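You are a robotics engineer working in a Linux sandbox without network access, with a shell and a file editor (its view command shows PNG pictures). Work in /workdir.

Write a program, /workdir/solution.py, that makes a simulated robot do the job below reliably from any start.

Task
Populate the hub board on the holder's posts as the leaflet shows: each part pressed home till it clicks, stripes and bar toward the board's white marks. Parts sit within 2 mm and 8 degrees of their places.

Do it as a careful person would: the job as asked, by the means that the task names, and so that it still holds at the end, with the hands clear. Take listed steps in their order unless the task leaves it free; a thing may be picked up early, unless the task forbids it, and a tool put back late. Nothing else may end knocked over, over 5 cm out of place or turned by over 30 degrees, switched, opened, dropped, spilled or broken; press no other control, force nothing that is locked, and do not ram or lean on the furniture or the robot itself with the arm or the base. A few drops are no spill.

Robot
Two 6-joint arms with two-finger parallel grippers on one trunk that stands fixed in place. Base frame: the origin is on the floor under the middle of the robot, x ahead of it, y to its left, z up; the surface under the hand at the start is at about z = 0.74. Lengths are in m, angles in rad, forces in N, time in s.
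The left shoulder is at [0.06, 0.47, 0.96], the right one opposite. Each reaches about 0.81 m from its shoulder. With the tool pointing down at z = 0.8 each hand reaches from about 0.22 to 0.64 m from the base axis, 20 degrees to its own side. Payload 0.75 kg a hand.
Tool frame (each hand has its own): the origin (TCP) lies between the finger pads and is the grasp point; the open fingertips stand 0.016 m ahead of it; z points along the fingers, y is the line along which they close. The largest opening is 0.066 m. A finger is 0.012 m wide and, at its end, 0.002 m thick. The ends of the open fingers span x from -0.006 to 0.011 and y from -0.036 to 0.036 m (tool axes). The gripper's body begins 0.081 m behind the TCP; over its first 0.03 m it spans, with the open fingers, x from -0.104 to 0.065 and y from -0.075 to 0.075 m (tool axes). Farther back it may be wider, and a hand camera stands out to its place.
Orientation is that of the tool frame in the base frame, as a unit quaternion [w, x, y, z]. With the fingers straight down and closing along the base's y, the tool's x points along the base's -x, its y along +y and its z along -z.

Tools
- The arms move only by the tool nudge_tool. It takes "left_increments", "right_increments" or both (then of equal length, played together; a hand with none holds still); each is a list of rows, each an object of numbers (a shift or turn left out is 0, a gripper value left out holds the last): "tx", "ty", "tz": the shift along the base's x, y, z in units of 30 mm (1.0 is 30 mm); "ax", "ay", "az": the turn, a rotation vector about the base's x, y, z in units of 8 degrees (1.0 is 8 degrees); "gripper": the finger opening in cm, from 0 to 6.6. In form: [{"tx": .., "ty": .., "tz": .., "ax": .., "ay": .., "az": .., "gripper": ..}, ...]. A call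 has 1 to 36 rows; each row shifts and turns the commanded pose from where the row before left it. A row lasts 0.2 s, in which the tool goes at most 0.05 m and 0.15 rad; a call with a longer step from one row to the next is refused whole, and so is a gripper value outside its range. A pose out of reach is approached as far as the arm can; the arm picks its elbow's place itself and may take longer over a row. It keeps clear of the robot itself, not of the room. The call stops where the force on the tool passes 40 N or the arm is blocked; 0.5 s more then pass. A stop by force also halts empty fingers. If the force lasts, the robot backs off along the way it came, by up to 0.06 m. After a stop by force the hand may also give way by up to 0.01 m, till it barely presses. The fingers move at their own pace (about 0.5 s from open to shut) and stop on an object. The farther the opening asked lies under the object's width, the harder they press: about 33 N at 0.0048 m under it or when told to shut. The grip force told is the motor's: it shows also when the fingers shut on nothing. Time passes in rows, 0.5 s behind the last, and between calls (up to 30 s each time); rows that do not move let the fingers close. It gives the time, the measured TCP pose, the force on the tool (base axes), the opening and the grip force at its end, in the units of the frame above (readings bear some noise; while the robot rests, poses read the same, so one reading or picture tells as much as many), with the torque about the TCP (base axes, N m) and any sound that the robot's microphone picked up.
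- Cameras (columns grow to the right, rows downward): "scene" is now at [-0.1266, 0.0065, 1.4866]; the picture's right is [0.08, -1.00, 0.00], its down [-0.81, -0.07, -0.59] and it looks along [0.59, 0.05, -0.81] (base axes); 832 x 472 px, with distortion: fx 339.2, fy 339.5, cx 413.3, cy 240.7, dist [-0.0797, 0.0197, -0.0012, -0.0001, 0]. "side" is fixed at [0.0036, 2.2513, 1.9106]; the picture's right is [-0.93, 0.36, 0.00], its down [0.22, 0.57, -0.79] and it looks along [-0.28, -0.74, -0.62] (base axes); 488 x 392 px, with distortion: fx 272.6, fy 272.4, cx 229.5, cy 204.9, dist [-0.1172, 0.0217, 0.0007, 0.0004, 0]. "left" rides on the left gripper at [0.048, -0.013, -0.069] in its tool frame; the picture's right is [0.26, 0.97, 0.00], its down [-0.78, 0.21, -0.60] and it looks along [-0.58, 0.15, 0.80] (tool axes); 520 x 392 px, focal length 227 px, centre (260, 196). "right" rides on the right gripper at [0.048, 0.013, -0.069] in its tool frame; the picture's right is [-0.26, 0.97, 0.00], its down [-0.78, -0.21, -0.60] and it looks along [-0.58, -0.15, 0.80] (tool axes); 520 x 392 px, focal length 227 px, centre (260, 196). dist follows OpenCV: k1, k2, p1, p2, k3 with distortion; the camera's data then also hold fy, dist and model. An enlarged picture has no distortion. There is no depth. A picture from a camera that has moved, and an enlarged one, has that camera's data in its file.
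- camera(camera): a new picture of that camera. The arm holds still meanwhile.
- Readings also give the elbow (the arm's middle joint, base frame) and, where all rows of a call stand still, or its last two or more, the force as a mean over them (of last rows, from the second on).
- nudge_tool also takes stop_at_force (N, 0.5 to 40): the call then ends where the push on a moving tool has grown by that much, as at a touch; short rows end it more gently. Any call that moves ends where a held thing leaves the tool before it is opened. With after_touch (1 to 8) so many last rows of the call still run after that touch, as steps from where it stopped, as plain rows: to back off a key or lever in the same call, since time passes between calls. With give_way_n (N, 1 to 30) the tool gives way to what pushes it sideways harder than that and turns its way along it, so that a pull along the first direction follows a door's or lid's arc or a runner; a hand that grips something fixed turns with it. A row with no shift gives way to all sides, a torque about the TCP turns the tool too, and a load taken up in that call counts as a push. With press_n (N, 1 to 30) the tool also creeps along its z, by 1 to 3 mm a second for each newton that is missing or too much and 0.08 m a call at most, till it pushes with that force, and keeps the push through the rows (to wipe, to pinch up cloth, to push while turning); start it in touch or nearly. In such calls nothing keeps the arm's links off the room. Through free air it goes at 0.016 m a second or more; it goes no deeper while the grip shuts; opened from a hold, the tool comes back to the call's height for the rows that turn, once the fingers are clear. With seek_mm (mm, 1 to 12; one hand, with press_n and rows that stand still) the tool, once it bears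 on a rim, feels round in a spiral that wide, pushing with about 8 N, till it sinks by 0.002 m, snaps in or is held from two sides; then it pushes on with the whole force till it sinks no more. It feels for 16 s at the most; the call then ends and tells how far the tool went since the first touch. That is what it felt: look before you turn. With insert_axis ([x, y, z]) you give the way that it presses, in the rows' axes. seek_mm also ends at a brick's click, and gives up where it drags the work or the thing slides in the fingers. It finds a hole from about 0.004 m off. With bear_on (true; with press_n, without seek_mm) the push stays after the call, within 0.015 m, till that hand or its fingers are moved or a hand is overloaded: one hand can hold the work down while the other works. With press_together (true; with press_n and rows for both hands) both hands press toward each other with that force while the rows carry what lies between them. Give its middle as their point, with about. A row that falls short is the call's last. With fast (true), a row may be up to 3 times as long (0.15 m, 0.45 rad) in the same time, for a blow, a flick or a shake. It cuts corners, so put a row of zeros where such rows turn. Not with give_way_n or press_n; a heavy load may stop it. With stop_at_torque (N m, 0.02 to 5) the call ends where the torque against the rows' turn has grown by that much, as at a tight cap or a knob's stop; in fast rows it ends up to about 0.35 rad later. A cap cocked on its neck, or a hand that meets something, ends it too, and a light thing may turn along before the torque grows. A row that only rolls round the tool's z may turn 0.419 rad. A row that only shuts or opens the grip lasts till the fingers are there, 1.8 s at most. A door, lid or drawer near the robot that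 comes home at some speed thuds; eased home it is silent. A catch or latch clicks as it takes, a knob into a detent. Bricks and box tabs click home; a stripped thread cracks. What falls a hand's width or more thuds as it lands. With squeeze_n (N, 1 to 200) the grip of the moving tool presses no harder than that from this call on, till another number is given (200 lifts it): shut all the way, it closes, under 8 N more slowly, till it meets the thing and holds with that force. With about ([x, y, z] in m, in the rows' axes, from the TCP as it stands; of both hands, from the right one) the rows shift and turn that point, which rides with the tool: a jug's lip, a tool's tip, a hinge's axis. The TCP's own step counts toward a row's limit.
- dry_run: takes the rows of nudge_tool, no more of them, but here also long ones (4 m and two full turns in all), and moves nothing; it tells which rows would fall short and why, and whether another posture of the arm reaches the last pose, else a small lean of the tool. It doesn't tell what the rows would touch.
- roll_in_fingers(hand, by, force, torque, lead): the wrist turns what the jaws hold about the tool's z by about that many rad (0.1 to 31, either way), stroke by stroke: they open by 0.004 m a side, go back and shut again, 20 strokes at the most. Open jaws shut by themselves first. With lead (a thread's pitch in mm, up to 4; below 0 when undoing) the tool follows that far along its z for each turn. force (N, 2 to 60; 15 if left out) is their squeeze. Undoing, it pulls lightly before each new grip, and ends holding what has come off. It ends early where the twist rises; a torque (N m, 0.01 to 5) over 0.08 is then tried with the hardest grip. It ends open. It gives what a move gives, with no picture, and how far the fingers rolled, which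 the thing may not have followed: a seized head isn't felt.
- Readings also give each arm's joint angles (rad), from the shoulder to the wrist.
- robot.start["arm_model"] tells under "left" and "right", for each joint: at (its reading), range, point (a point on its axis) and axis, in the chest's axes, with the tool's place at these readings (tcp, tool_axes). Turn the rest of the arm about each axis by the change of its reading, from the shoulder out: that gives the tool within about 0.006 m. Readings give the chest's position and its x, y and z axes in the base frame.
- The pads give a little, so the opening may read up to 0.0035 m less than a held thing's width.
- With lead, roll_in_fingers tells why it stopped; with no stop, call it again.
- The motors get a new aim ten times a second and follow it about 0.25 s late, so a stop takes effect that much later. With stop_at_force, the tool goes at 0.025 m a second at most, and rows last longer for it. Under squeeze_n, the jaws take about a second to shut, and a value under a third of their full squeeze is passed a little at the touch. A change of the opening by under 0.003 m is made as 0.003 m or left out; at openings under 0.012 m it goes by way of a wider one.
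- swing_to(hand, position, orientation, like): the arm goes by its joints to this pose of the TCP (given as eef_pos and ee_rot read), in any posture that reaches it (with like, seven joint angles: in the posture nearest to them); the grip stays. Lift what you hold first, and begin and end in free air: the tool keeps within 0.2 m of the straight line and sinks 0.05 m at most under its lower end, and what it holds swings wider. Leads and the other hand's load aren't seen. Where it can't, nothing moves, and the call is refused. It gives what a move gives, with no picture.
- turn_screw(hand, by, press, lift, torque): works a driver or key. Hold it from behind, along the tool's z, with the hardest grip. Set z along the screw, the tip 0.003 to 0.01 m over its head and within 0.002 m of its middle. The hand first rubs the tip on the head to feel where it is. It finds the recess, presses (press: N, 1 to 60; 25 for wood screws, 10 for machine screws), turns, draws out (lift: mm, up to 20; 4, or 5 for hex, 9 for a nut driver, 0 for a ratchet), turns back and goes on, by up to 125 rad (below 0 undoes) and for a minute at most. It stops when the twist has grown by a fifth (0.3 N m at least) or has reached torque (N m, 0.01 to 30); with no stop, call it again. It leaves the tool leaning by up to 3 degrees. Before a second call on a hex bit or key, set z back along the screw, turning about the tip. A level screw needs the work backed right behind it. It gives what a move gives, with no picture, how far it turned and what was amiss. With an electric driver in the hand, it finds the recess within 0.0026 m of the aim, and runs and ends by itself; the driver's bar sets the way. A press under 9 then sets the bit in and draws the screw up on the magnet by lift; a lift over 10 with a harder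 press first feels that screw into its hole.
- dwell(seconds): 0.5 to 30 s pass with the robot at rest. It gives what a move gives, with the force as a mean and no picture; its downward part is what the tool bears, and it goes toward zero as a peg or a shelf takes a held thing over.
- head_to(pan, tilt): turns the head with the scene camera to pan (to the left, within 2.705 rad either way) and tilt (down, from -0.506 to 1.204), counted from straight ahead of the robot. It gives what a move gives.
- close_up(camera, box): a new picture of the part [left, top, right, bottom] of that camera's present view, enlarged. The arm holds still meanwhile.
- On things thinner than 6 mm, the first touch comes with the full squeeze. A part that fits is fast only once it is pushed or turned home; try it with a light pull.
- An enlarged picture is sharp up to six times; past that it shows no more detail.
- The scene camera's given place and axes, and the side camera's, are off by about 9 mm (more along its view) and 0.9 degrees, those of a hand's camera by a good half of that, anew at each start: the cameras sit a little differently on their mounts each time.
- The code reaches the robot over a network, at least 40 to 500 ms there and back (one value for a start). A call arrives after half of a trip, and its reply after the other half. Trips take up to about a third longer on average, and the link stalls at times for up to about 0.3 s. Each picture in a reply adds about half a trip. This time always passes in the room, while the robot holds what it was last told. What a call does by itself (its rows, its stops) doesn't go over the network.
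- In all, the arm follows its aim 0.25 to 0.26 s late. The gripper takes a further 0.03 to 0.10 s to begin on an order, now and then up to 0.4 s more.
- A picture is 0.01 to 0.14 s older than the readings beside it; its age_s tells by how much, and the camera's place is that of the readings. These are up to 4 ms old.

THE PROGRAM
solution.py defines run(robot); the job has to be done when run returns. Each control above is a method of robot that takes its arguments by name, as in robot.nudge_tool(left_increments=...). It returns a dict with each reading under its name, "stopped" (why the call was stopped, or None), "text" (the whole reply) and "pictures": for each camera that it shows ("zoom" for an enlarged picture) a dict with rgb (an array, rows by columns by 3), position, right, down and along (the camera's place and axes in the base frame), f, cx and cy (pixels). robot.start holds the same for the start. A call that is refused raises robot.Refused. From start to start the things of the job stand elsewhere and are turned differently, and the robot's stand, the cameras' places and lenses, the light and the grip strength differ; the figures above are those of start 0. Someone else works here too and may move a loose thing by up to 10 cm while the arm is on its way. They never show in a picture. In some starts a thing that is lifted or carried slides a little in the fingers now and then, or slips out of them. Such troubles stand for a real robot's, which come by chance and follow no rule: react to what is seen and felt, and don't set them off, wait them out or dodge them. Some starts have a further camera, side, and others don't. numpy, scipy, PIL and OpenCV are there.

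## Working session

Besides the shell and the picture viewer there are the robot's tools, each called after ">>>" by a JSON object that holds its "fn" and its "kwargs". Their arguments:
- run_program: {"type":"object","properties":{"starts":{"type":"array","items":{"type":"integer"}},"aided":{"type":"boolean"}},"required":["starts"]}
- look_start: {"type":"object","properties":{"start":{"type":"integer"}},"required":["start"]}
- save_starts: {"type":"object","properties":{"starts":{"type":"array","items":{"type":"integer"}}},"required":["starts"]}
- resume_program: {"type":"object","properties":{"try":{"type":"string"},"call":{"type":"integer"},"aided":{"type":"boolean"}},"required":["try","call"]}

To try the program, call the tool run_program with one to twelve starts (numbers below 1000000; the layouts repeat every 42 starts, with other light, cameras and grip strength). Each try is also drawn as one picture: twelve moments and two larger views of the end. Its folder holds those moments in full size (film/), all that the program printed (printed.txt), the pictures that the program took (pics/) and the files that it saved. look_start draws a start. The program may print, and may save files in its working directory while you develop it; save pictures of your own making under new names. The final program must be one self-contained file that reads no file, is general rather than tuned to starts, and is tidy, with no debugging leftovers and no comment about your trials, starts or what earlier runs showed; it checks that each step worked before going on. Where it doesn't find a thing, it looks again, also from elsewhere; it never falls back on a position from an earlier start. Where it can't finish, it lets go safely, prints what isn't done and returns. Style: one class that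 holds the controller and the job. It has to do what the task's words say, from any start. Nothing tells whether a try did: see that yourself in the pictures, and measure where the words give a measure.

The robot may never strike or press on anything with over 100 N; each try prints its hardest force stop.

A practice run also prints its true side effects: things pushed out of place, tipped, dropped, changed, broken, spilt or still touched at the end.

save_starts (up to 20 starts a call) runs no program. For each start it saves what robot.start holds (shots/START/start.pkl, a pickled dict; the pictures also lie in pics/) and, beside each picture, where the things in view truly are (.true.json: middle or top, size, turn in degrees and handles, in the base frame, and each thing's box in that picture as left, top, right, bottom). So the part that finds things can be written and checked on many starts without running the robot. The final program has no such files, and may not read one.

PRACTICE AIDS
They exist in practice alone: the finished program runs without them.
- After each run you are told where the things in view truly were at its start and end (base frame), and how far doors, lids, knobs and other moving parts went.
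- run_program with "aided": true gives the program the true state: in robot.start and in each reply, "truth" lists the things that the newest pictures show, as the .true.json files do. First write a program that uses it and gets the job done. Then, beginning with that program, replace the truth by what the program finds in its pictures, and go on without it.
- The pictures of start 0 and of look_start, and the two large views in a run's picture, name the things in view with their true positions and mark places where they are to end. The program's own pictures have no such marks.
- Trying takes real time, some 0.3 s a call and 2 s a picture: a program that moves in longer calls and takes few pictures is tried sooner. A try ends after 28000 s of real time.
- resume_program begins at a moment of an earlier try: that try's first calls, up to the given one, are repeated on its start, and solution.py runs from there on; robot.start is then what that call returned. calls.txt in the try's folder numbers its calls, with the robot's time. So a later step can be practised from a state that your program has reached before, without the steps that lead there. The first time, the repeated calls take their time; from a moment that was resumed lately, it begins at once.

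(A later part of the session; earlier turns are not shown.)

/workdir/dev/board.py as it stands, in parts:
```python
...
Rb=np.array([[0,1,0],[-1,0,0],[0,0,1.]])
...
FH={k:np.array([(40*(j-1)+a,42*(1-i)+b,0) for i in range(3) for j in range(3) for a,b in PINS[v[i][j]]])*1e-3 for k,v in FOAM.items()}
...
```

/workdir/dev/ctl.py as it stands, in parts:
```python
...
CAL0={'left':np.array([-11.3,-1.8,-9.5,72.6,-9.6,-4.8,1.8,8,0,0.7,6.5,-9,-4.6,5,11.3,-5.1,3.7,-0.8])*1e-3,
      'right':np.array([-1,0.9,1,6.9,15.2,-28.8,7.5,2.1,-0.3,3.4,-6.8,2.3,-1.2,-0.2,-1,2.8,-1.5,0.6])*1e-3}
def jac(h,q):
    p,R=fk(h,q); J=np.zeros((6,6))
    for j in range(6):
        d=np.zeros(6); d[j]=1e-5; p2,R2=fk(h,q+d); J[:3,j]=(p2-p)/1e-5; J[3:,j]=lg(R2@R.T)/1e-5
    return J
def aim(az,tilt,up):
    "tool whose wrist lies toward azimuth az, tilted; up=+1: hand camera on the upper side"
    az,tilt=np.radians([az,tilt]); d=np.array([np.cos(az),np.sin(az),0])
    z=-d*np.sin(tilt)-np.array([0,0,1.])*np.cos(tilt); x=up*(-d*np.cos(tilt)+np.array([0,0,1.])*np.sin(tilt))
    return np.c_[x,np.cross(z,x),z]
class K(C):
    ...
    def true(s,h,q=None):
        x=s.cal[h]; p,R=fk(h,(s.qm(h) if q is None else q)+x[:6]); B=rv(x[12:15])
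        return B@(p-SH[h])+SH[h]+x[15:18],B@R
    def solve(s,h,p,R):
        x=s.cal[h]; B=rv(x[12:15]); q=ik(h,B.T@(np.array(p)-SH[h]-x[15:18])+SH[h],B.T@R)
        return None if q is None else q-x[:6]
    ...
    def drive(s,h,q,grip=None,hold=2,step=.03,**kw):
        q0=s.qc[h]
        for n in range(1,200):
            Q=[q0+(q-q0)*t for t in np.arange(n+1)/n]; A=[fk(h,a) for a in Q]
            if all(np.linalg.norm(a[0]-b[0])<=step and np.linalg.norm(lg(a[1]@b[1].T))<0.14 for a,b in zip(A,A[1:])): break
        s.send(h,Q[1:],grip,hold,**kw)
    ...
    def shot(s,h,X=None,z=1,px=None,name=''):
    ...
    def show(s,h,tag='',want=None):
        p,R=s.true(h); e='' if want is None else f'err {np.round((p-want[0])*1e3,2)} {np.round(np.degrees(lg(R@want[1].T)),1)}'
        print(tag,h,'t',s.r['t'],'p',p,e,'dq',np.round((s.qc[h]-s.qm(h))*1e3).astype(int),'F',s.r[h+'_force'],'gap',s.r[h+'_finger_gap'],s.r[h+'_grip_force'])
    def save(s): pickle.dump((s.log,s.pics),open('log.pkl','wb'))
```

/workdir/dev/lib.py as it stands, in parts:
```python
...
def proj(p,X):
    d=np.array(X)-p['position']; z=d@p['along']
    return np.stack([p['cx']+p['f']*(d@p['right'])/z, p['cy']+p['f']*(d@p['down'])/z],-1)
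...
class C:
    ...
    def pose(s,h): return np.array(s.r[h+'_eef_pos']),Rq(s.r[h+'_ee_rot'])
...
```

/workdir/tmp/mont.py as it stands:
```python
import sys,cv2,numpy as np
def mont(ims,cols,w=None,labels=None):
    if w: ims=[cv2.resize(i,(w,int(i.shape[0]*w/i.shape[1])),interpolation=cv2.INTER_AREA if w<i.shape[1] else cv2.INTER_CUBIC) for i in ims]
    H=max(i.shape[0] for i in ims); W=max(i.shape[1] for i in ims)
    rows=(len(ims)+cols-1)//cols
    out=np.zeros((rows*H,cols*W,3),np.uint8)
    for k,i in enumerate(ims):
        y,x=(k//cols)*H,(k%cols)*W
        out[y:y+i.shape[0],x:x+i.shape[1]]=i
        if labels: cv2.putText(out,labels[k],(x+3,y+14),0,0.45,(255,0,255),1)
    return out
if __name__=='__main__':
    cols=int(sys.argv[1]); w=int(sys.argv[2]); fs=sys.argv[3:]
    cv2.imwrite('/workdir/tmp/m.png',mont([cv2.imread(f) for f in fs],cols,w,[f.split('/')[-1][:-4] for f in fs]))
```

>>> {"fn": "run_program", "kwargs": {"starts": [0], "aided": true}}

```text
start 0: the program ran to its end; ended at 237 s after 160 calls; force stops 1, the hardest at 40 N; side effects: hb kit is still touched; picture: runs/013_start0/film.png
truly, at the start (base frame, m): large hub board middle [0.516, 0.145, 0.769], turned -90.0 degrees; upright usb socket middle [0.322, 0.211, 0.753], turned -118.0 degrees; small capacitor middle [0.329, -0.122, 0.754], turned 101.0 degrees; square usb socket middle [0.297, 0.115, 0.755], turned -147.0 degrees; box fuse middle [0.344, 0.031, 0.752], turned -138.0 degrees; small capacitor middle [0.536, -0.104, 0.754], turned -45.0 degrees; large capacitor middle [0.326, -0.052, 0.756], turned 38.0 degrees; upright usb socket middle [0.32, -0.006, 0.753], turned 173.0 degrees; tall crystal middle [0.322, -0.084, 0.752],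 turned -12.0 degrees; small capacitor middle [0.308, 0.068, 0.754], turned 59.0 degrees; upright usb socket middle [0.477, -0.134, 0.753], turned -34.0 degrees; power jack middle [0.358, 0.077, 0.755], turned 143.0 degrees; chip module middle [0.259, -0.167, 0.746], turned 103.0 degrees; small capacitor middle [0.52, -0.248, 0.744], turned -148.0 degrees; box fuse middle [0.441, 0.141, 0.752], turned -164.0 degrees; choke coil middle [0.549, -0.161, 0.756], turned 37.0 degrees
truly, at the end (base frame, m): large hub board middle [0.516, 0.145, 0.769], turned -90.0 degrees; upright usb socket middle [0.322, 0.211, 0.753], turned -118.0 degrees; square usb socket middle [0.297, 0.115, 0.755], turned -147.0 degrees; small capacitor middle [0.536, -0.104, 0.754], turned -45.0 degrees; large capacitor middle [0.326, -0.052, 0.756], turned 38.0 degrees; upright usb socket middle [0.32, -0.006, 0.753], turned 173.0 degrees; upright usb socket middle [0.477, -0.134, 0.753], turned -34.0 degrees; box fuse middle [0.444, -0.233, 0.744], turned -1.0 degrees; power jack middle [0.358, 0.077, 0.755], turned 120.0 degrees; chip module middle [0.259, -0.167, 0.746], turned 103.0 degrees; box fuse middle [0.441, 0.141, 0.752], turned -164.0 degrees; choke coil middle [0.549, -0.161, 0.756], turned 37.0 degrees; upright usb socket middle [0.286, -0.234, 0.747], turned -9.0 degrees; hub kit board middle [0.441, -0.005, 0.752], turned -90.0 degrees; board holder middle [0.471, -0.005, 0.761], turned -90.0 degrees; yellow towel middle [0.661, 0.381, 0.762], its own corners [[0.713, 0.492, 0.747], [0.617, 0.48, 0.741], [0.6, 0.423, 0.749], [0.739, 0.289, 0.741]], 20% lying open
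20 left t 215.5 p [0.3395 0.1672 0.795 ]  dq [  0  14 -11   6  -7   2] F [0.0, 0.8, 3.9] gap 0.0 25.7
10 left t 217.8 p [0.3383 0.1694 0.7834]  dq [ -1  12 -17   8  -9   0] F [-2.3, 3.8, 5.4] gap 0.0 25.6
5 left t 219.9 p [0.3384 0.1697 0.7782]  dq [  0  12 -18   7  -8   0] F [-1.7, 5.2, 4.3] gap 0.0 25.7
0 left t 222.1 p [0.3392 0.1675 0.7753]  dq [ -1  14 -18  21  -9 -13] F [-0.9, 1.9, 4.5] gap 0.0 25.3
-5 left t 224.2 p [0.3407 0.1649 0.7751]  dq [ -2  24 -15  24 -14 -11] F [-1.2, 3.0, 12.2] gap 0.0 25.5
-10 left t 226.3 p [0.343  0.162  0.7752]  dq [ -1  32 -11  27 -19  -7] F [-1.4, 3.6, 17.1] gap 0.0 26.3
-15 left t 228.5 p [0.345  0.1599 0.7751]  dq [ -1  40  -9  30 -27  -9] F [-1.9, 4.2, 23.0] gap 0.0 25.2
-20 left t 230.6 p [0.3467 0.1568 0.7751]  dq [ -2  49  -5  33 -31  -8] F [-1.7, 5.1, 27.6] gap 0.0 26.0
-25 left t 232.7 p [0.3485 0.1545 0.775 ]  dq [ -1  59  -5  40 -35  -9] F [-3.3, 3.3, 32.2] gap 0.0 25.9
-30 left t 234.8 p [0.3496 0.1522 0.7751]  dq [ -1  71  -7  45 -36 -12] F [-3.4, 5.6, 37.7] gap 0.0 25.4
STOP stopped in row 2 (left hand): the force on the tool passed its limit at 40 N (the readings are from after the stop); the commanded pose is now the measured one
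-35 left t 236.3 p [0.3511 0.1501 0.775 ]  dq [ -2  80  -2  34 -41   5] F [0.3, -0.1, 0.5] gap 0.0 0.1
```

```bash
cd /workdir; cat > tmp/id.py <<'E'
import sys; sys.path.insert(0,'dev')
from ctl import *
import matplotlib
E
python3 tmp/id.py 2>&1 | tail -1; cat > tmp/id.py <<'E'
import sys; sys.path.insert(0,'dev')
from ctl import *
L,P=pickle.load(open('runs/013_start0/log.pkl','rb'))
L=[l for l in L if l[0]=='left']
qc=np.array([l[1] for l in L]); q=np.array([l[2] for l in L]); W=np.array([l[3] for l in L])
tau=np.array([jac('left',a).T@w for a,w in zip(q,W)])
np.set_printoptions(precision=1,linewidth=200)
for i in list(range(1,14))+list(range(44,len(L))):
    if 61<i<136 and i%2: continue
    print(i,'step',((qc[i]-qc[i-1])*1e3).round().astype(int),'mv',(q[i]-q[i-1])*1e3,'dq',(qc[i]-q[i])*1e3,'tau',np.round(tau[i]*100).astype(int))
print(L[-2][-1])
E
python3 tmp/id.py
```

```text
ModuleNotFoundError: No module named 'matplotlib'
1 step [ 27 -46 -92 -97  63  83] mv [ 24.2 -23.  -84.2 -94.4  56.7  80. ] dq [  4.9 -13.2 -10.9   9.5   3.7   3.9] tau [-43 149 100  47 -27   8]
2 step [  -6   92  101  184    1 -182] mv [   0.1   63.8   91.7  186.5    3.9 -182.3] dq [-1.2 15.  -2.1  6.8  0.3  4.2] tau [  28 -145 -129  -52   12   -6]
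3 step [  50 -139   37 -152    9  108] mv [  43.9 -112.4   39.7 -157.4    2.5  113.5] dq [  5.  -11.8  -4.6  12.3   7.3  -1.5] tau [  85  129 -133  -22 -138    5]
4 step [-112   78 -140  -10  -39   21] mv [-106.2   56.9 -127.1   -7.4  -30.5   21.3] dq [ -0.3   9.1 -17.8   9.4  -0.7  -1.6] tau [-125  -49  185   59  142    7]
5 step [ 63  -8 194 171   3   1] mv [ 64.4  -0.4 178.4 167.5   3.2  -1.1] dq [-1.6  1.8 -2.4 13.3 -0.9  0.1] tau [ 19   8 -87 -32 -42  -2]
6 step [  15    1 -172  -52  -32  -68] mv [  12.4    0.8 -159.3  -48.1  -32.5  -58.5] dq [  0.6   2.  -15.6   9.5  -0.4  -9.5] tau [-66  31 157  48  89   7]
7 step [-41 100 160 -73   9   2] mv [-37.5  86.2 148.5 -71.4   5.9  -9.3] dq [-2.4 15.9 -4.3  8.1  2.9  2.2] tau [ -36 -135 -152  -43   -5    8]
8 step [  22 -110 -108  106  -69   60] mv [ 21.4 -81.9 -98.   98.5 -59.5  68.6] dq [ -2.1 -12.5 -14.8  16.1  -6.4  -6.1] tau [ 48 181  41   3 -46 -13]
9 step [-102   99   79 -130  130 -113] mv [-104.5   70.2   72.8 -118.6  112.2 -123.5] dq [ 0.3 16.2 -8.5  4.6 11.2  4.4] tau [   3 -139  -49   -9   21    6]
10 step [  50 -136  -67  111 -129   -1] mv [  51.3 -104.9  -62.8   96.3 -114.8   12.3] dq [ -0.6 -15.3 -13.1  19.7  -3.1  -9.2] tau [-24 238 159  38 -13  -5]
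11 step [ 14  10 -72 -43  14 124] mv [  9.9  -1.4 -68.  -38.3   2.5 117.7] dq [  3.2  -4.3 -17.   14.8   8.   -2.9] tau [-49 141 191  59  36   4]
12 step [-41 149  55 -95  66  51] mv [-38.1 130.9  44.4 -88.4  68.4  46. ] dq [ 0.2 13.5 -6.5  8.2  5.7  2.1] tau [  -8 -174 -149  -40   -1    7]
13 step [48  2 27 64 -2 14] mv [47.4  6.7 22.3 62.1  4.3 10.7] dq [ 1.   9.4 -1.8 10.1 -0.4  5. ] tau [   0 -121 -106  -49   -3   -7]
44 step [-6  0  6 -2 -2  3] mv [-1.1 -0.6  7.  -7.8 -1.5  1.8] dq [-2.1  6.4 -6.9 14.5  4.4 -3.3] tau [  87  -79 -144  -29  -42    4]
45 step [-7 -7 -5 -4 -8 -5] mv [-7.6  0.7 -1.3  2.5 -0.5 -9.7] dq [ -1.4  -1.7 -10.7   7.8  -2.8   1.9] tau [ 28 121 101  30   2  -6]
46 step [ 8  9 -8 12  8 20] mv [ 5.9 -0.1 -3.6  0.6  6.7 25.2] dq [  0.4   7.  -15.2  19.   -1.3  -3.7] tau [-99  31 221  46  83  -7]
47 step [ 2 -9 17  5 -6 -5] mv [-0.5 -0.2 11.   3.8 -9.1  2.4] dq [  2.9  -1.3  -9.4  20.6   1.5 -10.7] tau [  41   17 -168  -34  -72    8]
48 step [ 1  1 -2 -5 -4  0] mv [ 0.1 -0.9 -0.2  2.6 -1.7 -6.2] dq [  4.2   0.7 -11.5  12.5  -1.   -4.2] tau [-36  71  58   4  12  -7]
49 step [ -7  -8  -9 -13   4  -7] mv [ 0.8  0.8 -4.4 -9.1  3.  -5.6] dq [ -3.5  -7.8 -16.5   9.   -0.3  -5.4] tau [ -8 171 158  64 -21  10]
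50 step [-3 10 -5 17  4  8] mv [-3.5 -0.9 -1.5  4.2 -2.1  8.4] dq [ -2.9   3.  -20.4  22.    6.   -5.9] tau [  3 140 200  54  13  -8]
51 step [ 9  0 -2 -4 -2  0] mv [ 1.8  0.7 -5.6  3.6  0.5 -1.1] dq [  4.8   2.2 -16.4  14.    3.2  -4.8] tau [-30  58  52  12  24  -1]
52 step [-7  5 19 -7 -8 -9] mv [ -1.8  -1.   13.4  -1.7 -10.5 -15.2] dq [ -0.7   7.8 -10.6   8.4   5.7   1.7] tau [-20  11  95  20  26  -5]
53 step [ 4 -7 -8 -4 11 -2] mv [-0.2  0.8 -1.  -8.8  8.2  3.4] dq [  3.9  -0.5 -17.8  12.8   8.6  -3.9] tau [-26 108 122  47  -7   6]
54 step [-11   8   0   7   3  -4] mv [-5.6  0.1 -3.1  3.1  7.8 -3.8] dq [ -1.8   7.9 -15.2  16.9   4.2  -4. ] tau [-97 -12 167  39  81   0]
55 step [ 10 -11  -8   4 -11   5] mv [ 5.  -0.7 -5.8  5.  -6.9  1.3] dq [  3.3  -2.1 -17.2  15.6   0.4  -0.4] tau [-35 112 137  29  37  -7]
56 step [  5  -3   7 -13  -4  11] mv [  7.7  -0.5   0.8 -13.9  -1.1  21.6] dq [  0.5  -4.1 -11.3  16.5  -2.5 -11. ] tau [-4 54 26 16  5  4]
57 step [-3  7 -6 11 -3 -3] mv [ -0.8  -0.3  -1.5   7.6 -13.1  -6.5] dq [ -1.7   3.3 -15.6  19.6   7.6  -7.9] tau [11 43 30  0 13 -7]
58 step [ -1   2   8 -10   5  -3] mv [-1.1  0.7  0.9 -7.3  8.1 -2.5] dq [-2.1  4.4 -8.7 17.2  4.2 -8.2] tau [  49 -103 -136  -23  -44    8]
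59 step [-6  7  6  2  7  2] mv [-8.7  0.4  5.6  3.   1.6  3.8] dq [ 0.2 10.9 -8.  15.8  9.5 -9.6] tau [  -9 -164 -100  -22    8    8]
60 step [ -5 -14  -4  15  -5  -9] mv [ -3.6   0.6  -0.5  15.5   2.5 -12.6] dq [ -1.4  -3.2 -11.7  15.2   2.   -6.1] tau [ 25  96  67  19 -10  -3]
61 step [2 2 2 2 2 2] mv [-0.9 -1.7  1.   1.7 -2.7 -1.5] dq [  1.6   0.5 -10.7  15.5   6.8  -2.6] tau [ 76  64 -43 -12 -68  -6]
62 step [2 2 2 2 2 2] mv [ 0.9  1.1  0.  -2.2  2.4  6.5] dq [ 2.7  1.4 -8.7 19.7  6.4 -7.1] tau [  49   -2 -126  -21  -67    8]
64 step [2 2 2 2 2 2] mv [ 2.6  0.4  5.  -0.5  0.6  9.3] dq [  1.5   5.4 -10.6  23.3   7.4 -11.3] tau [  49  -43 -131  -23  -60    8]
66 step [2 2 2 2 2 2] mv [ 3.5 -0.5  3.7  1.7  2.   6.9] dq [  1.9  10.5 -11.1  17.8   6.8  -9.3] tau [-32 -81 -52 -15   2   3]
68 step [2 2 2 2 2 2] mv [1.7 0.4 2.  0.4 1.3 6.2] dq [ 3.3 12.5 -8.  10.7  6.  -2.7] tau [  10 -107 -110  -21  -12    9]
70 step [2 2 2 2 2 2] mv [-0.   3.8  1.5  3.  -0.3 -0.1] dq [ 3.3 10.4 -8.2 16.8  7.  -7.3] tau [ -36 -113  -41  -30   28   -7]
72 step [2 2 2 2 2 2] mv [1.2 1.2 1.6 5.1 0.5 0.2] dq [ 4.6 12.4 -6.  12.4  8.2 -3.9] tau [-39 -98 -52 -32  12  -3]
74 step [2 2 2 2 2 2] mv [ 1.1  1.1  2.   7.5  5.4 -3.6] dq [ 2.6 11.7 -8.3 14.   2.8 -6.9] tau [-40 -88 -29 -10  18   2]
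76 step [2 2 2 2 2 2] mv [ 1.   1.5 -1.   6.9  3.3 -3.5] dq [ 4.8 14.3 -6.2 14.4  6.6 -3. ] tau [  47 -147 -144  -49  -19   -4]
78 step [2 2 2 2 2 2] mv [ 6.5  7.2  1.8 -1.8 10.9  0.9] dq [-0.2  9.6 -8.7 17.4 -0.1 -5. ] tau [-27 -87  18  -6  34  -3]
80 step [2 2 2 2 2 2] mv [-1.3 -0.5  1.7  6.2 -3.8 -4.4] dq [ 2.7 13.1 -6.8 14.3  5.3 -2.2] tau [  17 -140 -141  -47   -8   -1]
82 step [2 2 2 2 2 2] mv [ 0.5  2.5  0.7  5.   0.7 -2.5] dq [ 2.6 12.8 -8.6 12.6  5.8 -2.6] tau [-33 -48 -48 -31   1  -7]
84 step [2 2 2 2 2 2] mv [ 2.2  0.7  6.7  2.  -0.8  1.7] dq [  0.2  12.1 -11.5  13.3   5.1  -7.5] tau [-43 -46 104  14  58  -7]
86 step [-2 -2 -2 -2 -2 -2] mv [-0.4  0.1 -0.4  2.7  0.2 -4.9] dq [ -1.7  10.  -10.5  10.5  -2.8  -4.7] tau [-95 -81  80   2  76  -2]
88 step [-2 -2 -2 -2 -2 -2] mv [-0.3  0.7 -1.1  0.6  1.  -3.4] dq [ -4.8   5.2 -14.6  13.2  -1.1  -9.1] tau [-20  58 135  44  45   0]
90 step [-2 -2 -2 -2 -2 -2] mv [ -3.5  -1.3   1.6  -6.4 -10.5   1.3] dq [ -1.1   2.6 -17.8  12.    4.9  -4. ] tau [-24  54  64  35   0   9]
92 step [-2 -2 -2 -2 -2 -2] mv [ -3.8   0.6  -8.7   4.7   1.1 -11.3] dq [ -1.7  -2.3 -12.8   7.5  -1.9   0. ] tau [-13 140  92  29   0   0]
94 step [-2 -2 -2 -2 -2 -2] mv [-3.1  1.5 -2.1 -0.9 -2.   2.5] dq [ -2.1  -6.6 -14.7  12.   -1.2  -3.8] tau [ 24 196  88  32 -36  -4]
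96 step [-2 -2 -2 -2 -2 -2] mv [-2.6 -1.5  0.2 -0.1 -1.1 -2.7] dq [ -3.   -7.3 -16.5  10.5  -2.4  -3.4] tau [ 31 205 119  44 -41  -3]
98 step [-2 -2 -2 -2 -2 -2] mv [-1.  -0.4 -2.2  2.1  1.1 -2. ] dq [ -3.4  -8.8 -16.   10.5  -1.9  -1.6] tau [ 39 160 106  55 -27   4]
100 step [-2 -2 -2 -2 -2 -2] mv [-1.9 -1.6 -2.  -3.2 -4.9 -1. ] dq [ -3.8 -10.4 -15.1  13.5  -2.   -6.2] tau [ 56 187  47  42 -61  10]
102 step [-2 -2 -2 -2 -2 -2] mv [-3.8 -1.1 -4.1 -0.9 -2.1 -6.4] dq [ -2.6 -11.5 -13.8  10.4  -2.8  -1.5] tau [ 19 239 146  44 -45  -6]
104 step [-2 -2 -2 -2 -2 -2] mv [ 0.1  0.4 -4.  -0.3  2.4 -2.2] dq [ -4.3 -11.9 -12.9   8.6  -5.2  -2.1] tau [  2 222 161  45 -22  -5]
106 step [-2 -2 -2 -2 -2 -2] mv [ 0.3 -2.5 -0.9 -4.8 -1.   1. ] dq [ -4.3  -9.5 -16.   13.3  -1.7  -4.8] tau [ 56 202  64  42 -53   4]
108 step [-2 -2 -2 -2 -2 -2] mv [-1.5 -3.4 -0.5  0.3 -4.3 -5.9] dq [ -3.4 -10.6 -15.    7.   -0.4  -1. ] tau [ 79 198  85  57 -55  10]
110 step [-2 -2 -2 -2 -2 -2] mv [-0.9 -0.2 -0.7 -1.9  0.4  0.1] dq [ -2.4 -11.2 -14.8  10.    0.6  -4.7] tau [ -7 228 147  45 -20   0]
112 step [2 2 2 2 2 2] mv [-0.6 -1.7  2.1 -4.3 -2.6  6.3] dq [  1.9  -5.7 -10.8  15.8   4.8  -7.8] tau [ 18 108 -31 -11 -70  -4]
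114 step [2 2 2 2 2 2] mv [ 0.1 -0.9  1.5 -0.9 -1.1  3.7] dq [ 3.7 -1.  -8.1 17.2  8.4 -8.3] tau [ 104   34 -179  -32 -123    5]
116 step [2 2 2 2 2 2] mv [ 1.6 -1.2  5.7 -0.9 -1.4  4.7] dq [ 2.6  3.2 -9.5 21.   5.8 -8.7] tau [  72  -54 -183  -49  -83   -1]
118 step [2 2 2 2 2 2] mv [ 0.8 -0.8  0.8 10.1  1.5 -3.5] dq [ 4.   8.1 -7.8 15.1  7.  -5.3] tau [  39  -75 -130  -50  -27   -8]
120 step [2 2 2 2 2 2] mv [ 3.4  0.7  0.2  8.5  4.5 -2.6] dq [ 0.7 10.  -4.8 11.6  0.7 -1.9] tau [  5 -86 -86 -34  -7  -5]
122 step [2 2 2 2 2 2] mv [ 1.6  1.2  5.  -3.7  0.2  6.9] dq [  2.5  11.3  -9.2  20.2   6.  -10.9] tau [  -9 -123 -128  -31    1    9]
124 step [2 2 2 2 2 2] mv [4.2 1.9 4.1 1.8 2.7 4.1] dq [ 0.2 12.3 -9.7 15.7  5.4 -5.5] tau [ -17 -104  -44  -10   11    5]
126 step [2 2 2 2 2 2] mv [ 3.2  0.3 -0.4  1.9  2.9  2.7] dq [ 1.1 12.6 -5.6 13.2  5.7 -3.8] tau [  -1 -143 -118  -42   -2   -1]
128 step [2 2 2 2 2 2] mv [-0.2  0.7  0.7  6.1  1.  -4.9] dq [ 0.5 13.3 -8.6 15.4  5.5 -5.4] tau [   3 -118  -84  -42   11  -10]
130 step [2 2 2 2 2 2] mv [-0.3 -0.6  2.6  1.5 -2.   0.1] dq [  4.   17.7 -10.3  16.7  10.7  -4.5] tau [ -17 -132 -112  -52    7   -6]
132 step [2 2 2 2 2 2] mv [ 5.4  5.2 -3.   3.4  9.3  4.4] dq [-0.3 10.1 -3.5 11.2 -0.2 -7.7] tau [   5 -122 -116  -26   -9    8]
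134 step [2 2 2 2 2 2] mv [-0.1  3.4 -1.   8.6  1.5 -6.6] dq [ 2.5 11.6 -7.9 15.1  4.4 -9.5] tau [ -6 -93 -49 -23  11  -2]
136 step [  10   36   84 -303  -66  310] mv [   6.8   35.    85.3 -303.3  -63.2  305.4] dq [ 4.1 12.6 -7.9 14.9 -1.9 -5.6] tau [  12 -144 -116  -32   39    5]
137 step [  -1  179   -4 -181  -26  250] mv [   2.7  178.1   -0.9 -172.3  -20.9  242.1] dq [  0.3  13.7 -10.7   5.8  -7.4   2.3] tau [ -41 -139  -45   -6   79    3]
138 step [  0  32  -5 -29  -1  39] mv [  0.9  33.3   1.9 -30.7   0.5  41.9] dq [ -0.8  11.9 -17.3   7.9  -9.1  -0.4] tau [ -49 -135   75   35   93    6]
139 step [  0  16  -3 -14   0  19] mv [ -0.9  16.2  -2.5 -13.4  -1.1  18.5] dq [  0.   11.6 -17.5   7.3  -8.3   0.2] tau [-99 -75 137  55  85   8]
140 step [  0  16  -3 -14   0  19] mv [  0.7  13.1  -2.9 -27.8   1.   32.5] dq [ -0.8  14.5 -17.7  21.3  -9.4 -13.5] tau [ -31 -146   -4   10   65    9]
141 step [  0  16  -3 -14   0  19] mv [  0.6   6.9  -5.8 -16.    4.6  15.8] dq [ -1.5  23.6 -15.3  23.6 -14.  -10.8] tau [ -44 -430  -99  -18  155    6]
142 step [  0  16  -4 -13   0  18] mv [ -0.6   7.8  -8.1 -16.6   5.7  14.3] dq [ -1.1  31.9 -10.8  26.9 -19.4  -6.9] tau [ -56 -627 -175  -37  230    9]
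143 step [  0  16  -4 -13   0  18] mv [  0.1   8.1  -6.2 -16.6   8.2  19.8] dq [ -1.3  39.9  -8.6  30.4 -27.2  -8.9] tau [ -60 -856 -259  -59  316    8]
144 step [  0  16  -4 -13   1  17] mv [  0.4   7.2  -7.8 -15.    4.5  16.2] dq [ -1.8  48.9  -5.   32.5 -31.2  -7.7] tau [  -92 -1039  -322   -76   396     6]
145 step [  0  16  -5 -13   1  17] mv [ -1.2   6.3  -4.3 -20.    4.   18.8] dq [ -0.7  58.9  -5.2  39.9 -34.6  -9.3] tau [   -1 -1266  -467  -122   473     5]
146 step [  0  16  -5 -12   1  17] mv [ -0.2   4.2  -3.2 -17.4   1.8  19.6] dq [ -0.6  71.1  -6.8  45.  -35.6 -12.2] tau [  -51 -1456  -487  -119   533     6]
147 step [  0  16  -5 -12   1  16] mv [ 0.9  7.1 -9.7 -0.9  6.3 -1. ] dq [ -1.6  80.3  -2.2  34.  -40.9   5.2] tau [ 10 -23 -17 -14 -12  -4]
t: 234.8
left_eef_pos: [0.3499, 0.138, 0.7787]
left_ee_rot: [0.454, 0.042, 0.89, -0.035]
left_force: [-3.4, 5.6, 37.7]
left_mean force: [-2.83, 6.13, 37.92]
left_ft_torque: [-0.04, 0.13, 0.02]
left_finger_gap: 0.0
left_grip_force: 25.4
left_joint angles: [1.178, 0.609, 0.0, 2.129, -1.761, 0.801, 2.674]
left_elbow: [0.144, 0.2661, 1.172]
right_eef_pos: [0.3495, -0.398, 1.0045]
right_ee_rot: [0.006, 0.012, 1.0, 0.006]
right_force: [-0.7, 0.5, 0.4]
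right_mean force: [0.12, 0.47, 0.05]
right_ft_torque: [0.0, -0.01, 0.01]
right_finger_gap: 0.0659
right_grip_force: 0.1
right_joint angles: [0.237, -0.19, 0.0, 1.969, 0.01, 1.349, 0.26]
right_elbow: [0.062, -0.4699, 1.2658]
left joints allow a turn about the tool's z of: [5.76, -0.349]
chest position: [-0.0004, -0.0001, 0.96]
chest axes: [[1.0, 0.0, 0.0004], [0.0, 1.0, 0.0002], [-0.0004, -0.0002, 1.0]]
head pan, tilt: [0.08, 0.942]
```

```bash
cd /workdir; cat > tmp/id2.py <<'E'
import sys; sys.path.insert(0,'dev'); sys.path.insert(0,'tmp')
from ctl import *
from mont import mont
L,P=pickle.load(open('runs/013_start0/log.pkl','rb'))
X=FH['L']@Rb.T+[0.369,0.145,0.7575]
ims=[]
for p in P:
    im=cv2.resize(p['rgb'][:,:,::-1],None,fx=1.25,fy=1.25); im=cv2.convertScaleAbs(im,alpha=1.5)
    for u in proj(p,X)*1.25: cv2.circle(im,(int(u[0]),int(u[1])),5,(0,0,255))
    tp,tR=p['tool']
    for x in(-.002,.0083): u=proj(p,tp+tR@[x,0,.016])*1.25; cv2.circle(im,(int(u[0]),int(u[1])),3,(0,255,0))
    ims.append(im)
cv2.imwrite('tmp/m.png',mont([ims[i] for i in(0,2,3,5,7,9)],3))
E
python3 tmp/id2.py
```

```text
(no output)
```

View /workdir/tmp/m.png

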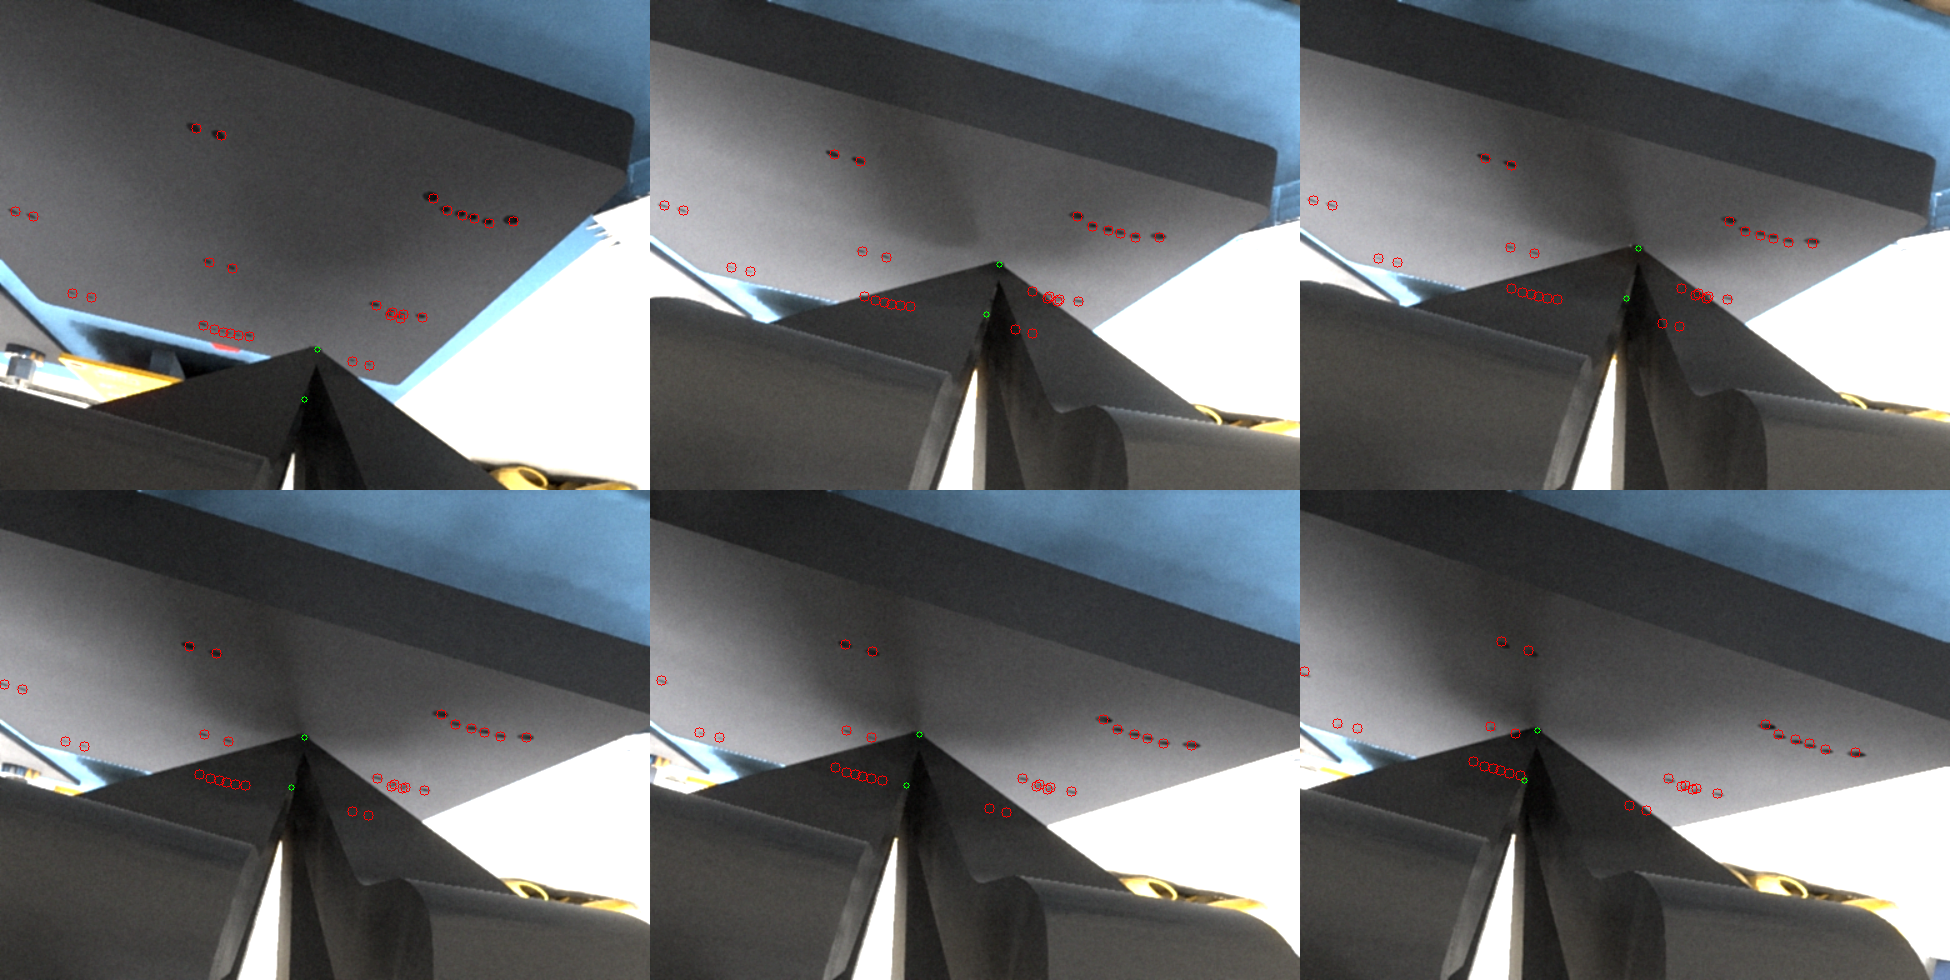

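```bash
cd /workdir; cat >> dev/ctl.py <<'E'
BAND=np.array([2.5,11.5,3.5,3.5,3.5,3.])*1e-3
KP=np.array([170,240,330,70,170,30.])
TIP=np.array([.003,0,.016])
class S(K):
    def __init__(s,robot,cal=CAL0):
        s.bias={h:np.zeros(6) for h in SH}; K.__init__(s,robot,cal)
    def qm(s,h):
        q=s.q(h); p,R=s.pose(h); p0,R0=fk(h,q); J=jac(h,q); w=np.r_[[1/5e-5]*3,[1/6e-4]*3]
        A=np.r_[J*w[:,None],np.eye(6)/3e-4]; b=np.r_[np.r_[p-p0,lg(R@R0.T)]*w,np.zeros(6)]
        return q+np.linalg.lstsq(A,b,rcond=None)[0]
    def force(s,h): return np.array(s.r.get(h+'_mean force',s.r[h+'_force']))
    def send(s,h,qs,grip=None,hold=2,learn=True,**kw):
        q0=s.qm(h); K.send(s,h,qs,grip,hold,**kw); q=s.qm(h)
        if s.r['stopped'] and 'measured one' in s.r['stopped']: s.cmd[h]=s.pose(h); s.qc[h]=q; return
        if learn:
            mv=q-q0; b=s.qc[h]-q-np.sign(mv)*BAND; g=np.clip((np.abs(mv)-.002)/.02,0,.5)+.3*(np.abs(mv)>.002)
            s.bias[h]+=g*(b-s.bias[h]); d=s.qc[h]-q-s.bias[h]; s.bias[h]+=d-np.clip(d,-BAND-.002,BAND+.002)
        for l in s.r['text'].split('\n'):
            if not l.startswith(('t:','left','right','chest','head')): print('   TEXT',l)
    def togo(s,h,qd,dead=.001,**kw):
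        d=qd-s.qm(h); s.drive(h,np.where(np.abs(d)>dead,qd+s.bias[h]+np.sign(d)*BAND,s.qc[h]),**kw)
    def tip(s,h,pt=TIP): p,R=s.true(h); return p+R@pt,R
    def move(s,h,p,R,pt=TIP,**kw):
        q=s.solve(h,p-R@pt,R); assert q is not None,'unreachable'; s.togo(h,q,**kw)
    def servo(s,h,p,R,pt=TIP,tol=(.3e-3,.3e-3,.5e-3),rtol=.025,n=12,tag=''):
        for i in range(n+1):
            pm,Rm=s.tip(h,pt); e=p-pm; er=lg(R@Rm.T)
            if (np.abs(e)<tol).all() and np.linalg.norm(er)<rtol or i==n: break
            q=s.qm(h); J=jac(h,q); J[:3]+=np.cross(J[3:].T,Rm@pt).T
            best=None; w=np.r_[1/np.array(tol),[1.5/rtol]*3]
            for m in range(1,64):
                I=[j for j in range(6) if m>>j&1]; A=J[:,I]*w[:,None]; b=np.r_[e,er]*w
                d=np.linalg.solve(A.T@A+np.eye(len(I))*100,A.T@b)
                c=np.sum((A@d-b)**2)+np.sum((A*.0015)**2)
                if best is None or c<best[0]: best=(c,I,d)
            qd=q.copy(); qd[best[1]]+=best[2]; s.togo(h,qd,dead=1e-6,hold=1,step=.01)
        print('servo',tag,'n',i,'err',np.round(e*1e3,2),np.round(np.degrees(er),1),'F',s.force(h),'gap',s.r[h+'_finger_gap'],s.r[h+'_grip_force'])
    def grip(s,h,cm,**kw): s.send(h,[],grip=cm,hold=3,learn=False,**kw)
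    def truth(s,name,near=None):
        T=[t for t in (s.last.get('truth') or []) if t['name']==name]
        if near is not None: T=sorted(T,key=lambda t:np.linalg.norm(np.array(t['centre'])-near))[:1]
        return [{k:v for k,v in t.items() if k not in('box','name','size')} for t in T]
E
cat > solution.py <<'E'
import sys; sys.path.insert(0,'/workdir/dev')
from ctl import *
def run(robot):
    c=S(robot); up=np.array([0,0,1e-3])
    c.move('right',np.array([0.35,-0.30,0.95]),aim(200,20,-1))
    h='left'; R=aim(90,40,-1); p=np.array([0.556,0.145,0.7656+.0055])
    c.move(h,p+60*up,R,grip=2.8); c.shot(h,p,2,name='above')
    c.move(h,p+20*up,R); c.servo(h,p+12*up,R,tol=[1e-3]*3); c.servo(h,p,R,tol=(.5e-3,1e-3,.5e-3)); c.shot(h,p,3,name='open')
    c.grip(h,0); c.show(h,'shut'); c.shot(h,p,3,name='shut')
    p0,R0=c.tip(h); c.move(h,p+25*up,R,step=.005); c.show(h,'lift'); c.shot(h,p+25*up,1,name='lift'); print(c.truth('large hub board'))
    p2=p0+[-.045,-.15,0]
    c.move(h,p2+25*up,R0,step=.015); c.servo(h,p2+12*up,R0,rtol=.01); c.shot(h,p2,1,name='over');print(c.truth('large hub board'))
    for z in (9,6,3,1,-1):
        c.servo(h,p2+z*up,R0,rtol=.01,n=3,tag=z); c.shot(h,p2,1,name=str(z)); print(c.truth('large hub board'))
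        if c.force(h)[2]>10: break
    c.grip(h,2.8); c.move(h,p2+50*up,R,step=.01); c.shot(h,p2,1,name='done'); print(c.truth('large hub board'),c.truth('board holder'))
    c.save()
E
cat > tmp/sp.py <<'E'
import sys; sys.path.insert(0,'dev'); sys.path.insert(0,'tmp')
from ctl import *
from mont import mont
import glob
d=sorted(glob.glob('runs/*'))[-1] if len(sys.argv)<2 or sys.argv[1]=='-' else sys.argv[1]
L,P=pickle.load(open(d+'/log.pkl','rb'))
a=int(sys.argv[2]) if len(sys.argv)>2 else 0; b=int(sys.argv[3]) if len(sys.argv)>3 else 99
P=P[a:b]
cv2.imwrite('tmp/m.png',mont([p['rgb'][::-1,::-1,::-1].copy() for p in P],4,480,[p['name'] for p in P]))
E
```

```text
(no output)
```

>>> {"fn": "run_program", "kwargs": {"starts": [0], "aided": true}}

```text
start 0: the program ran to its end; ended at 72 s after 59 calls; force stops 0; side effects: none; picture: runs/014_start0/film.png
truly, at the start (base frame, m): large hub board middle [0.516, 0.145, 0.769], turned -90.0 degrees; upright usb socket middle [0.322, 0.211, 0.753], turned -118.0 degrees; small capacitor middle [0.329, -0.122, 0.754], turned 101.0 degrees; square usb socket middle [0.297, 0.115, 0.755], turned -147.0 degrees; box fuse middle [0.344, 0.031, 0.752], turned -138.0 degrees; small capacitor middle [0.536, -0.104, 0.754], turned -45.0 degrees; large capacitor middle [0.326, -0.052, 0.756], turned 38.0 degrees; upright usb socket middle [0.32, -0.006, 0.753], turned 173.0 degrees; tall crystal middle [0.322, -0.084, 0.752], turned -12.0 degrees; small capacitor middle [0.308, 0.068, 0.754], turned 59.0 degrees; upright usb socket middle [0.477, -0.134, 0.753], turned -34.0 degrees; power jack middle [0.358, 0.077, 0.755], turned 143.0 degrees; chip module middle [0.259, -0.167, 0.746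], turned 103.0 degrees; small capacitor middle [0.52, -0.248, 0.744], turned -148.0 degrees; box fuse middle [0.441, 0.141, 0.752], turned -164.0 degrees; choke coil middle [0.549, -0.161, 0.756], turned 37.0 degrees
truly, at the end (base frame, m): large hub board middle [0.47, -0.005, 0.772], turned -90.0 degrees; upright usb socket middle [0.322, 0.211, 0.753], turned -118.0 degrees; small capacitor middle [0.329, -0.122, 0.754], turned 101.0 degrees; square usb socket middle [0.297, 0.115, 0.755], turned -147.0 degrees; small capacitor middle [0.536, -0.104, 0.754], turned -45.0 degrees; large capacitor middle [0.326, -0.052, 0.756], turned 38.0 degrees; upright usb socket middle [0.32, -0.006, 0.753], turned 173.0 degrees; tall crystal middle [0.322, -0.084, 0.752], turned -12.0 degrees; upright usb socket middle [0.477, -0.134, 0.753], turned -34.0 degrees; box fuse middle [0.444, -0.233, 0.744], turned -1.0 degrees; power jack middle [0.359, 0.077, 0.755], turned 148.0 degrees; chip module middle [0.259, -0.167, 0.746], turned 103.0 degrees; small capacitor middle [0.52, -0.248, 0.744], turned -148.0 degrees; choke coil middle [0.549, -0.161, 0.756], turned 37.0 degrees; upright usb socket middle [0.286, -0.234, 0.747], turned -9.0 degrees; board holder middle [0.471, -0.005, 0.761], turned -90.0 degrees
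servo  n 1 err [ 0.67 -0.3   0.84] [ 0.4 -0.3  0. ] F [-3.   1.8  1.8] gap 0.0281 0.1
servo  n 12 err [ 1.94 -0.05  0.67] [-0.1 -0.7  0.6] F [-9.9  3.6  2.7] gap 0.0281 0.0
shut left t 26.3 p [0.5548 0.1526 0.7846]  dq [  6 -11   9  -5 -29   2] F [-3.6, 2.1, 2.3] gap 0.0174 33.1
lift left t 29.2 p [0.5558 0.153  0.8042]  dq [  6 -42  16  -9 -27  10] F [15.5, -6.0, -7.5] gap 0.0174 32.7
[{'centre': [0.516, 0.145, 0.79], 'yaw': -90.0, 'tilt': 1, 'foot_top_z': [0.784, 0.796]}]
servo  n 12 err [-0.68 -0.05  0.26] [ 0.2  0.2 -0.1] F [-2.3  1.8  0.5] gap 0.0174 33.4
[{'centre': [0.471, -0.005, 0.781], 'yaw': -91.0, 'tilt': 1, 'foot_top_z': [0.776, 0.787]}]
servo 9 n 3 err [-0.5   0.01 -1.12] [ 0.1  0.1 -0.1] F [-8.7  6.9  2.2] gap 0.0174 33.1
[{'centre': [0.471, -0.005, 0.78], 'yaw': -91.0, 'tilt': 1, 'foot_top_z': [0.774, 0.786]}]
servo 6 n 3 err [-0.71 -0.12 -0.47] [ 0.6 -0.1 -0.3] F [ 0.4 -1.   2.4] gap 0.0174 32.9
[{'centre': [0.471, -0.005, 0.776], 'yaw': -91.0, 'tilt': 1, 'foot_top_z': [0.77, 0.782]}]
servo 3 n 3 err [-0.57 -0.3  -0.13] [ 0.9 -0.1 -0.2] F [ 6.  -4.5  2.7] gap 0.0174 33.0
[{'centre': [0.471, -0.005, 0.773], 'yaw': -90.0, 'tilt': 0, 'foot_top_z': [0.767, 0.778]}]
servo 1 n 3 err [-0.8  -0.02 -1.83] [ 0.5  0.3 -0. ] F [-7.9  5.4  7.4] gap 0.0174 32.7
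[{'centre': [0.471, -0.005, 0.772], 'yaw': -91.0, 'tilt': 0, 'foot_top_z': [0.767, 0.777]}]
servo -1 n 3 err [-1.03  0.24 -3.76] [ 0.8  0.4 -0.1] F [ 3.4  1.3 13. ] gap 0.0174 33.2
[{'centre': [0.471, -0.005, 0.772], 'yaw': -91.0, 'tilt': 0, 'foot_top_z': [0.767, 0.777]}]
[{'centre': [0.47, -0.005, 0.772], 'yaw': -90.0, 'tilt': 0, 'foot_top_z': [0.767, 0.777]}] []
```

```bash
cd /workdir; python3 tmp/sp.py
```

```text
(no output)
```

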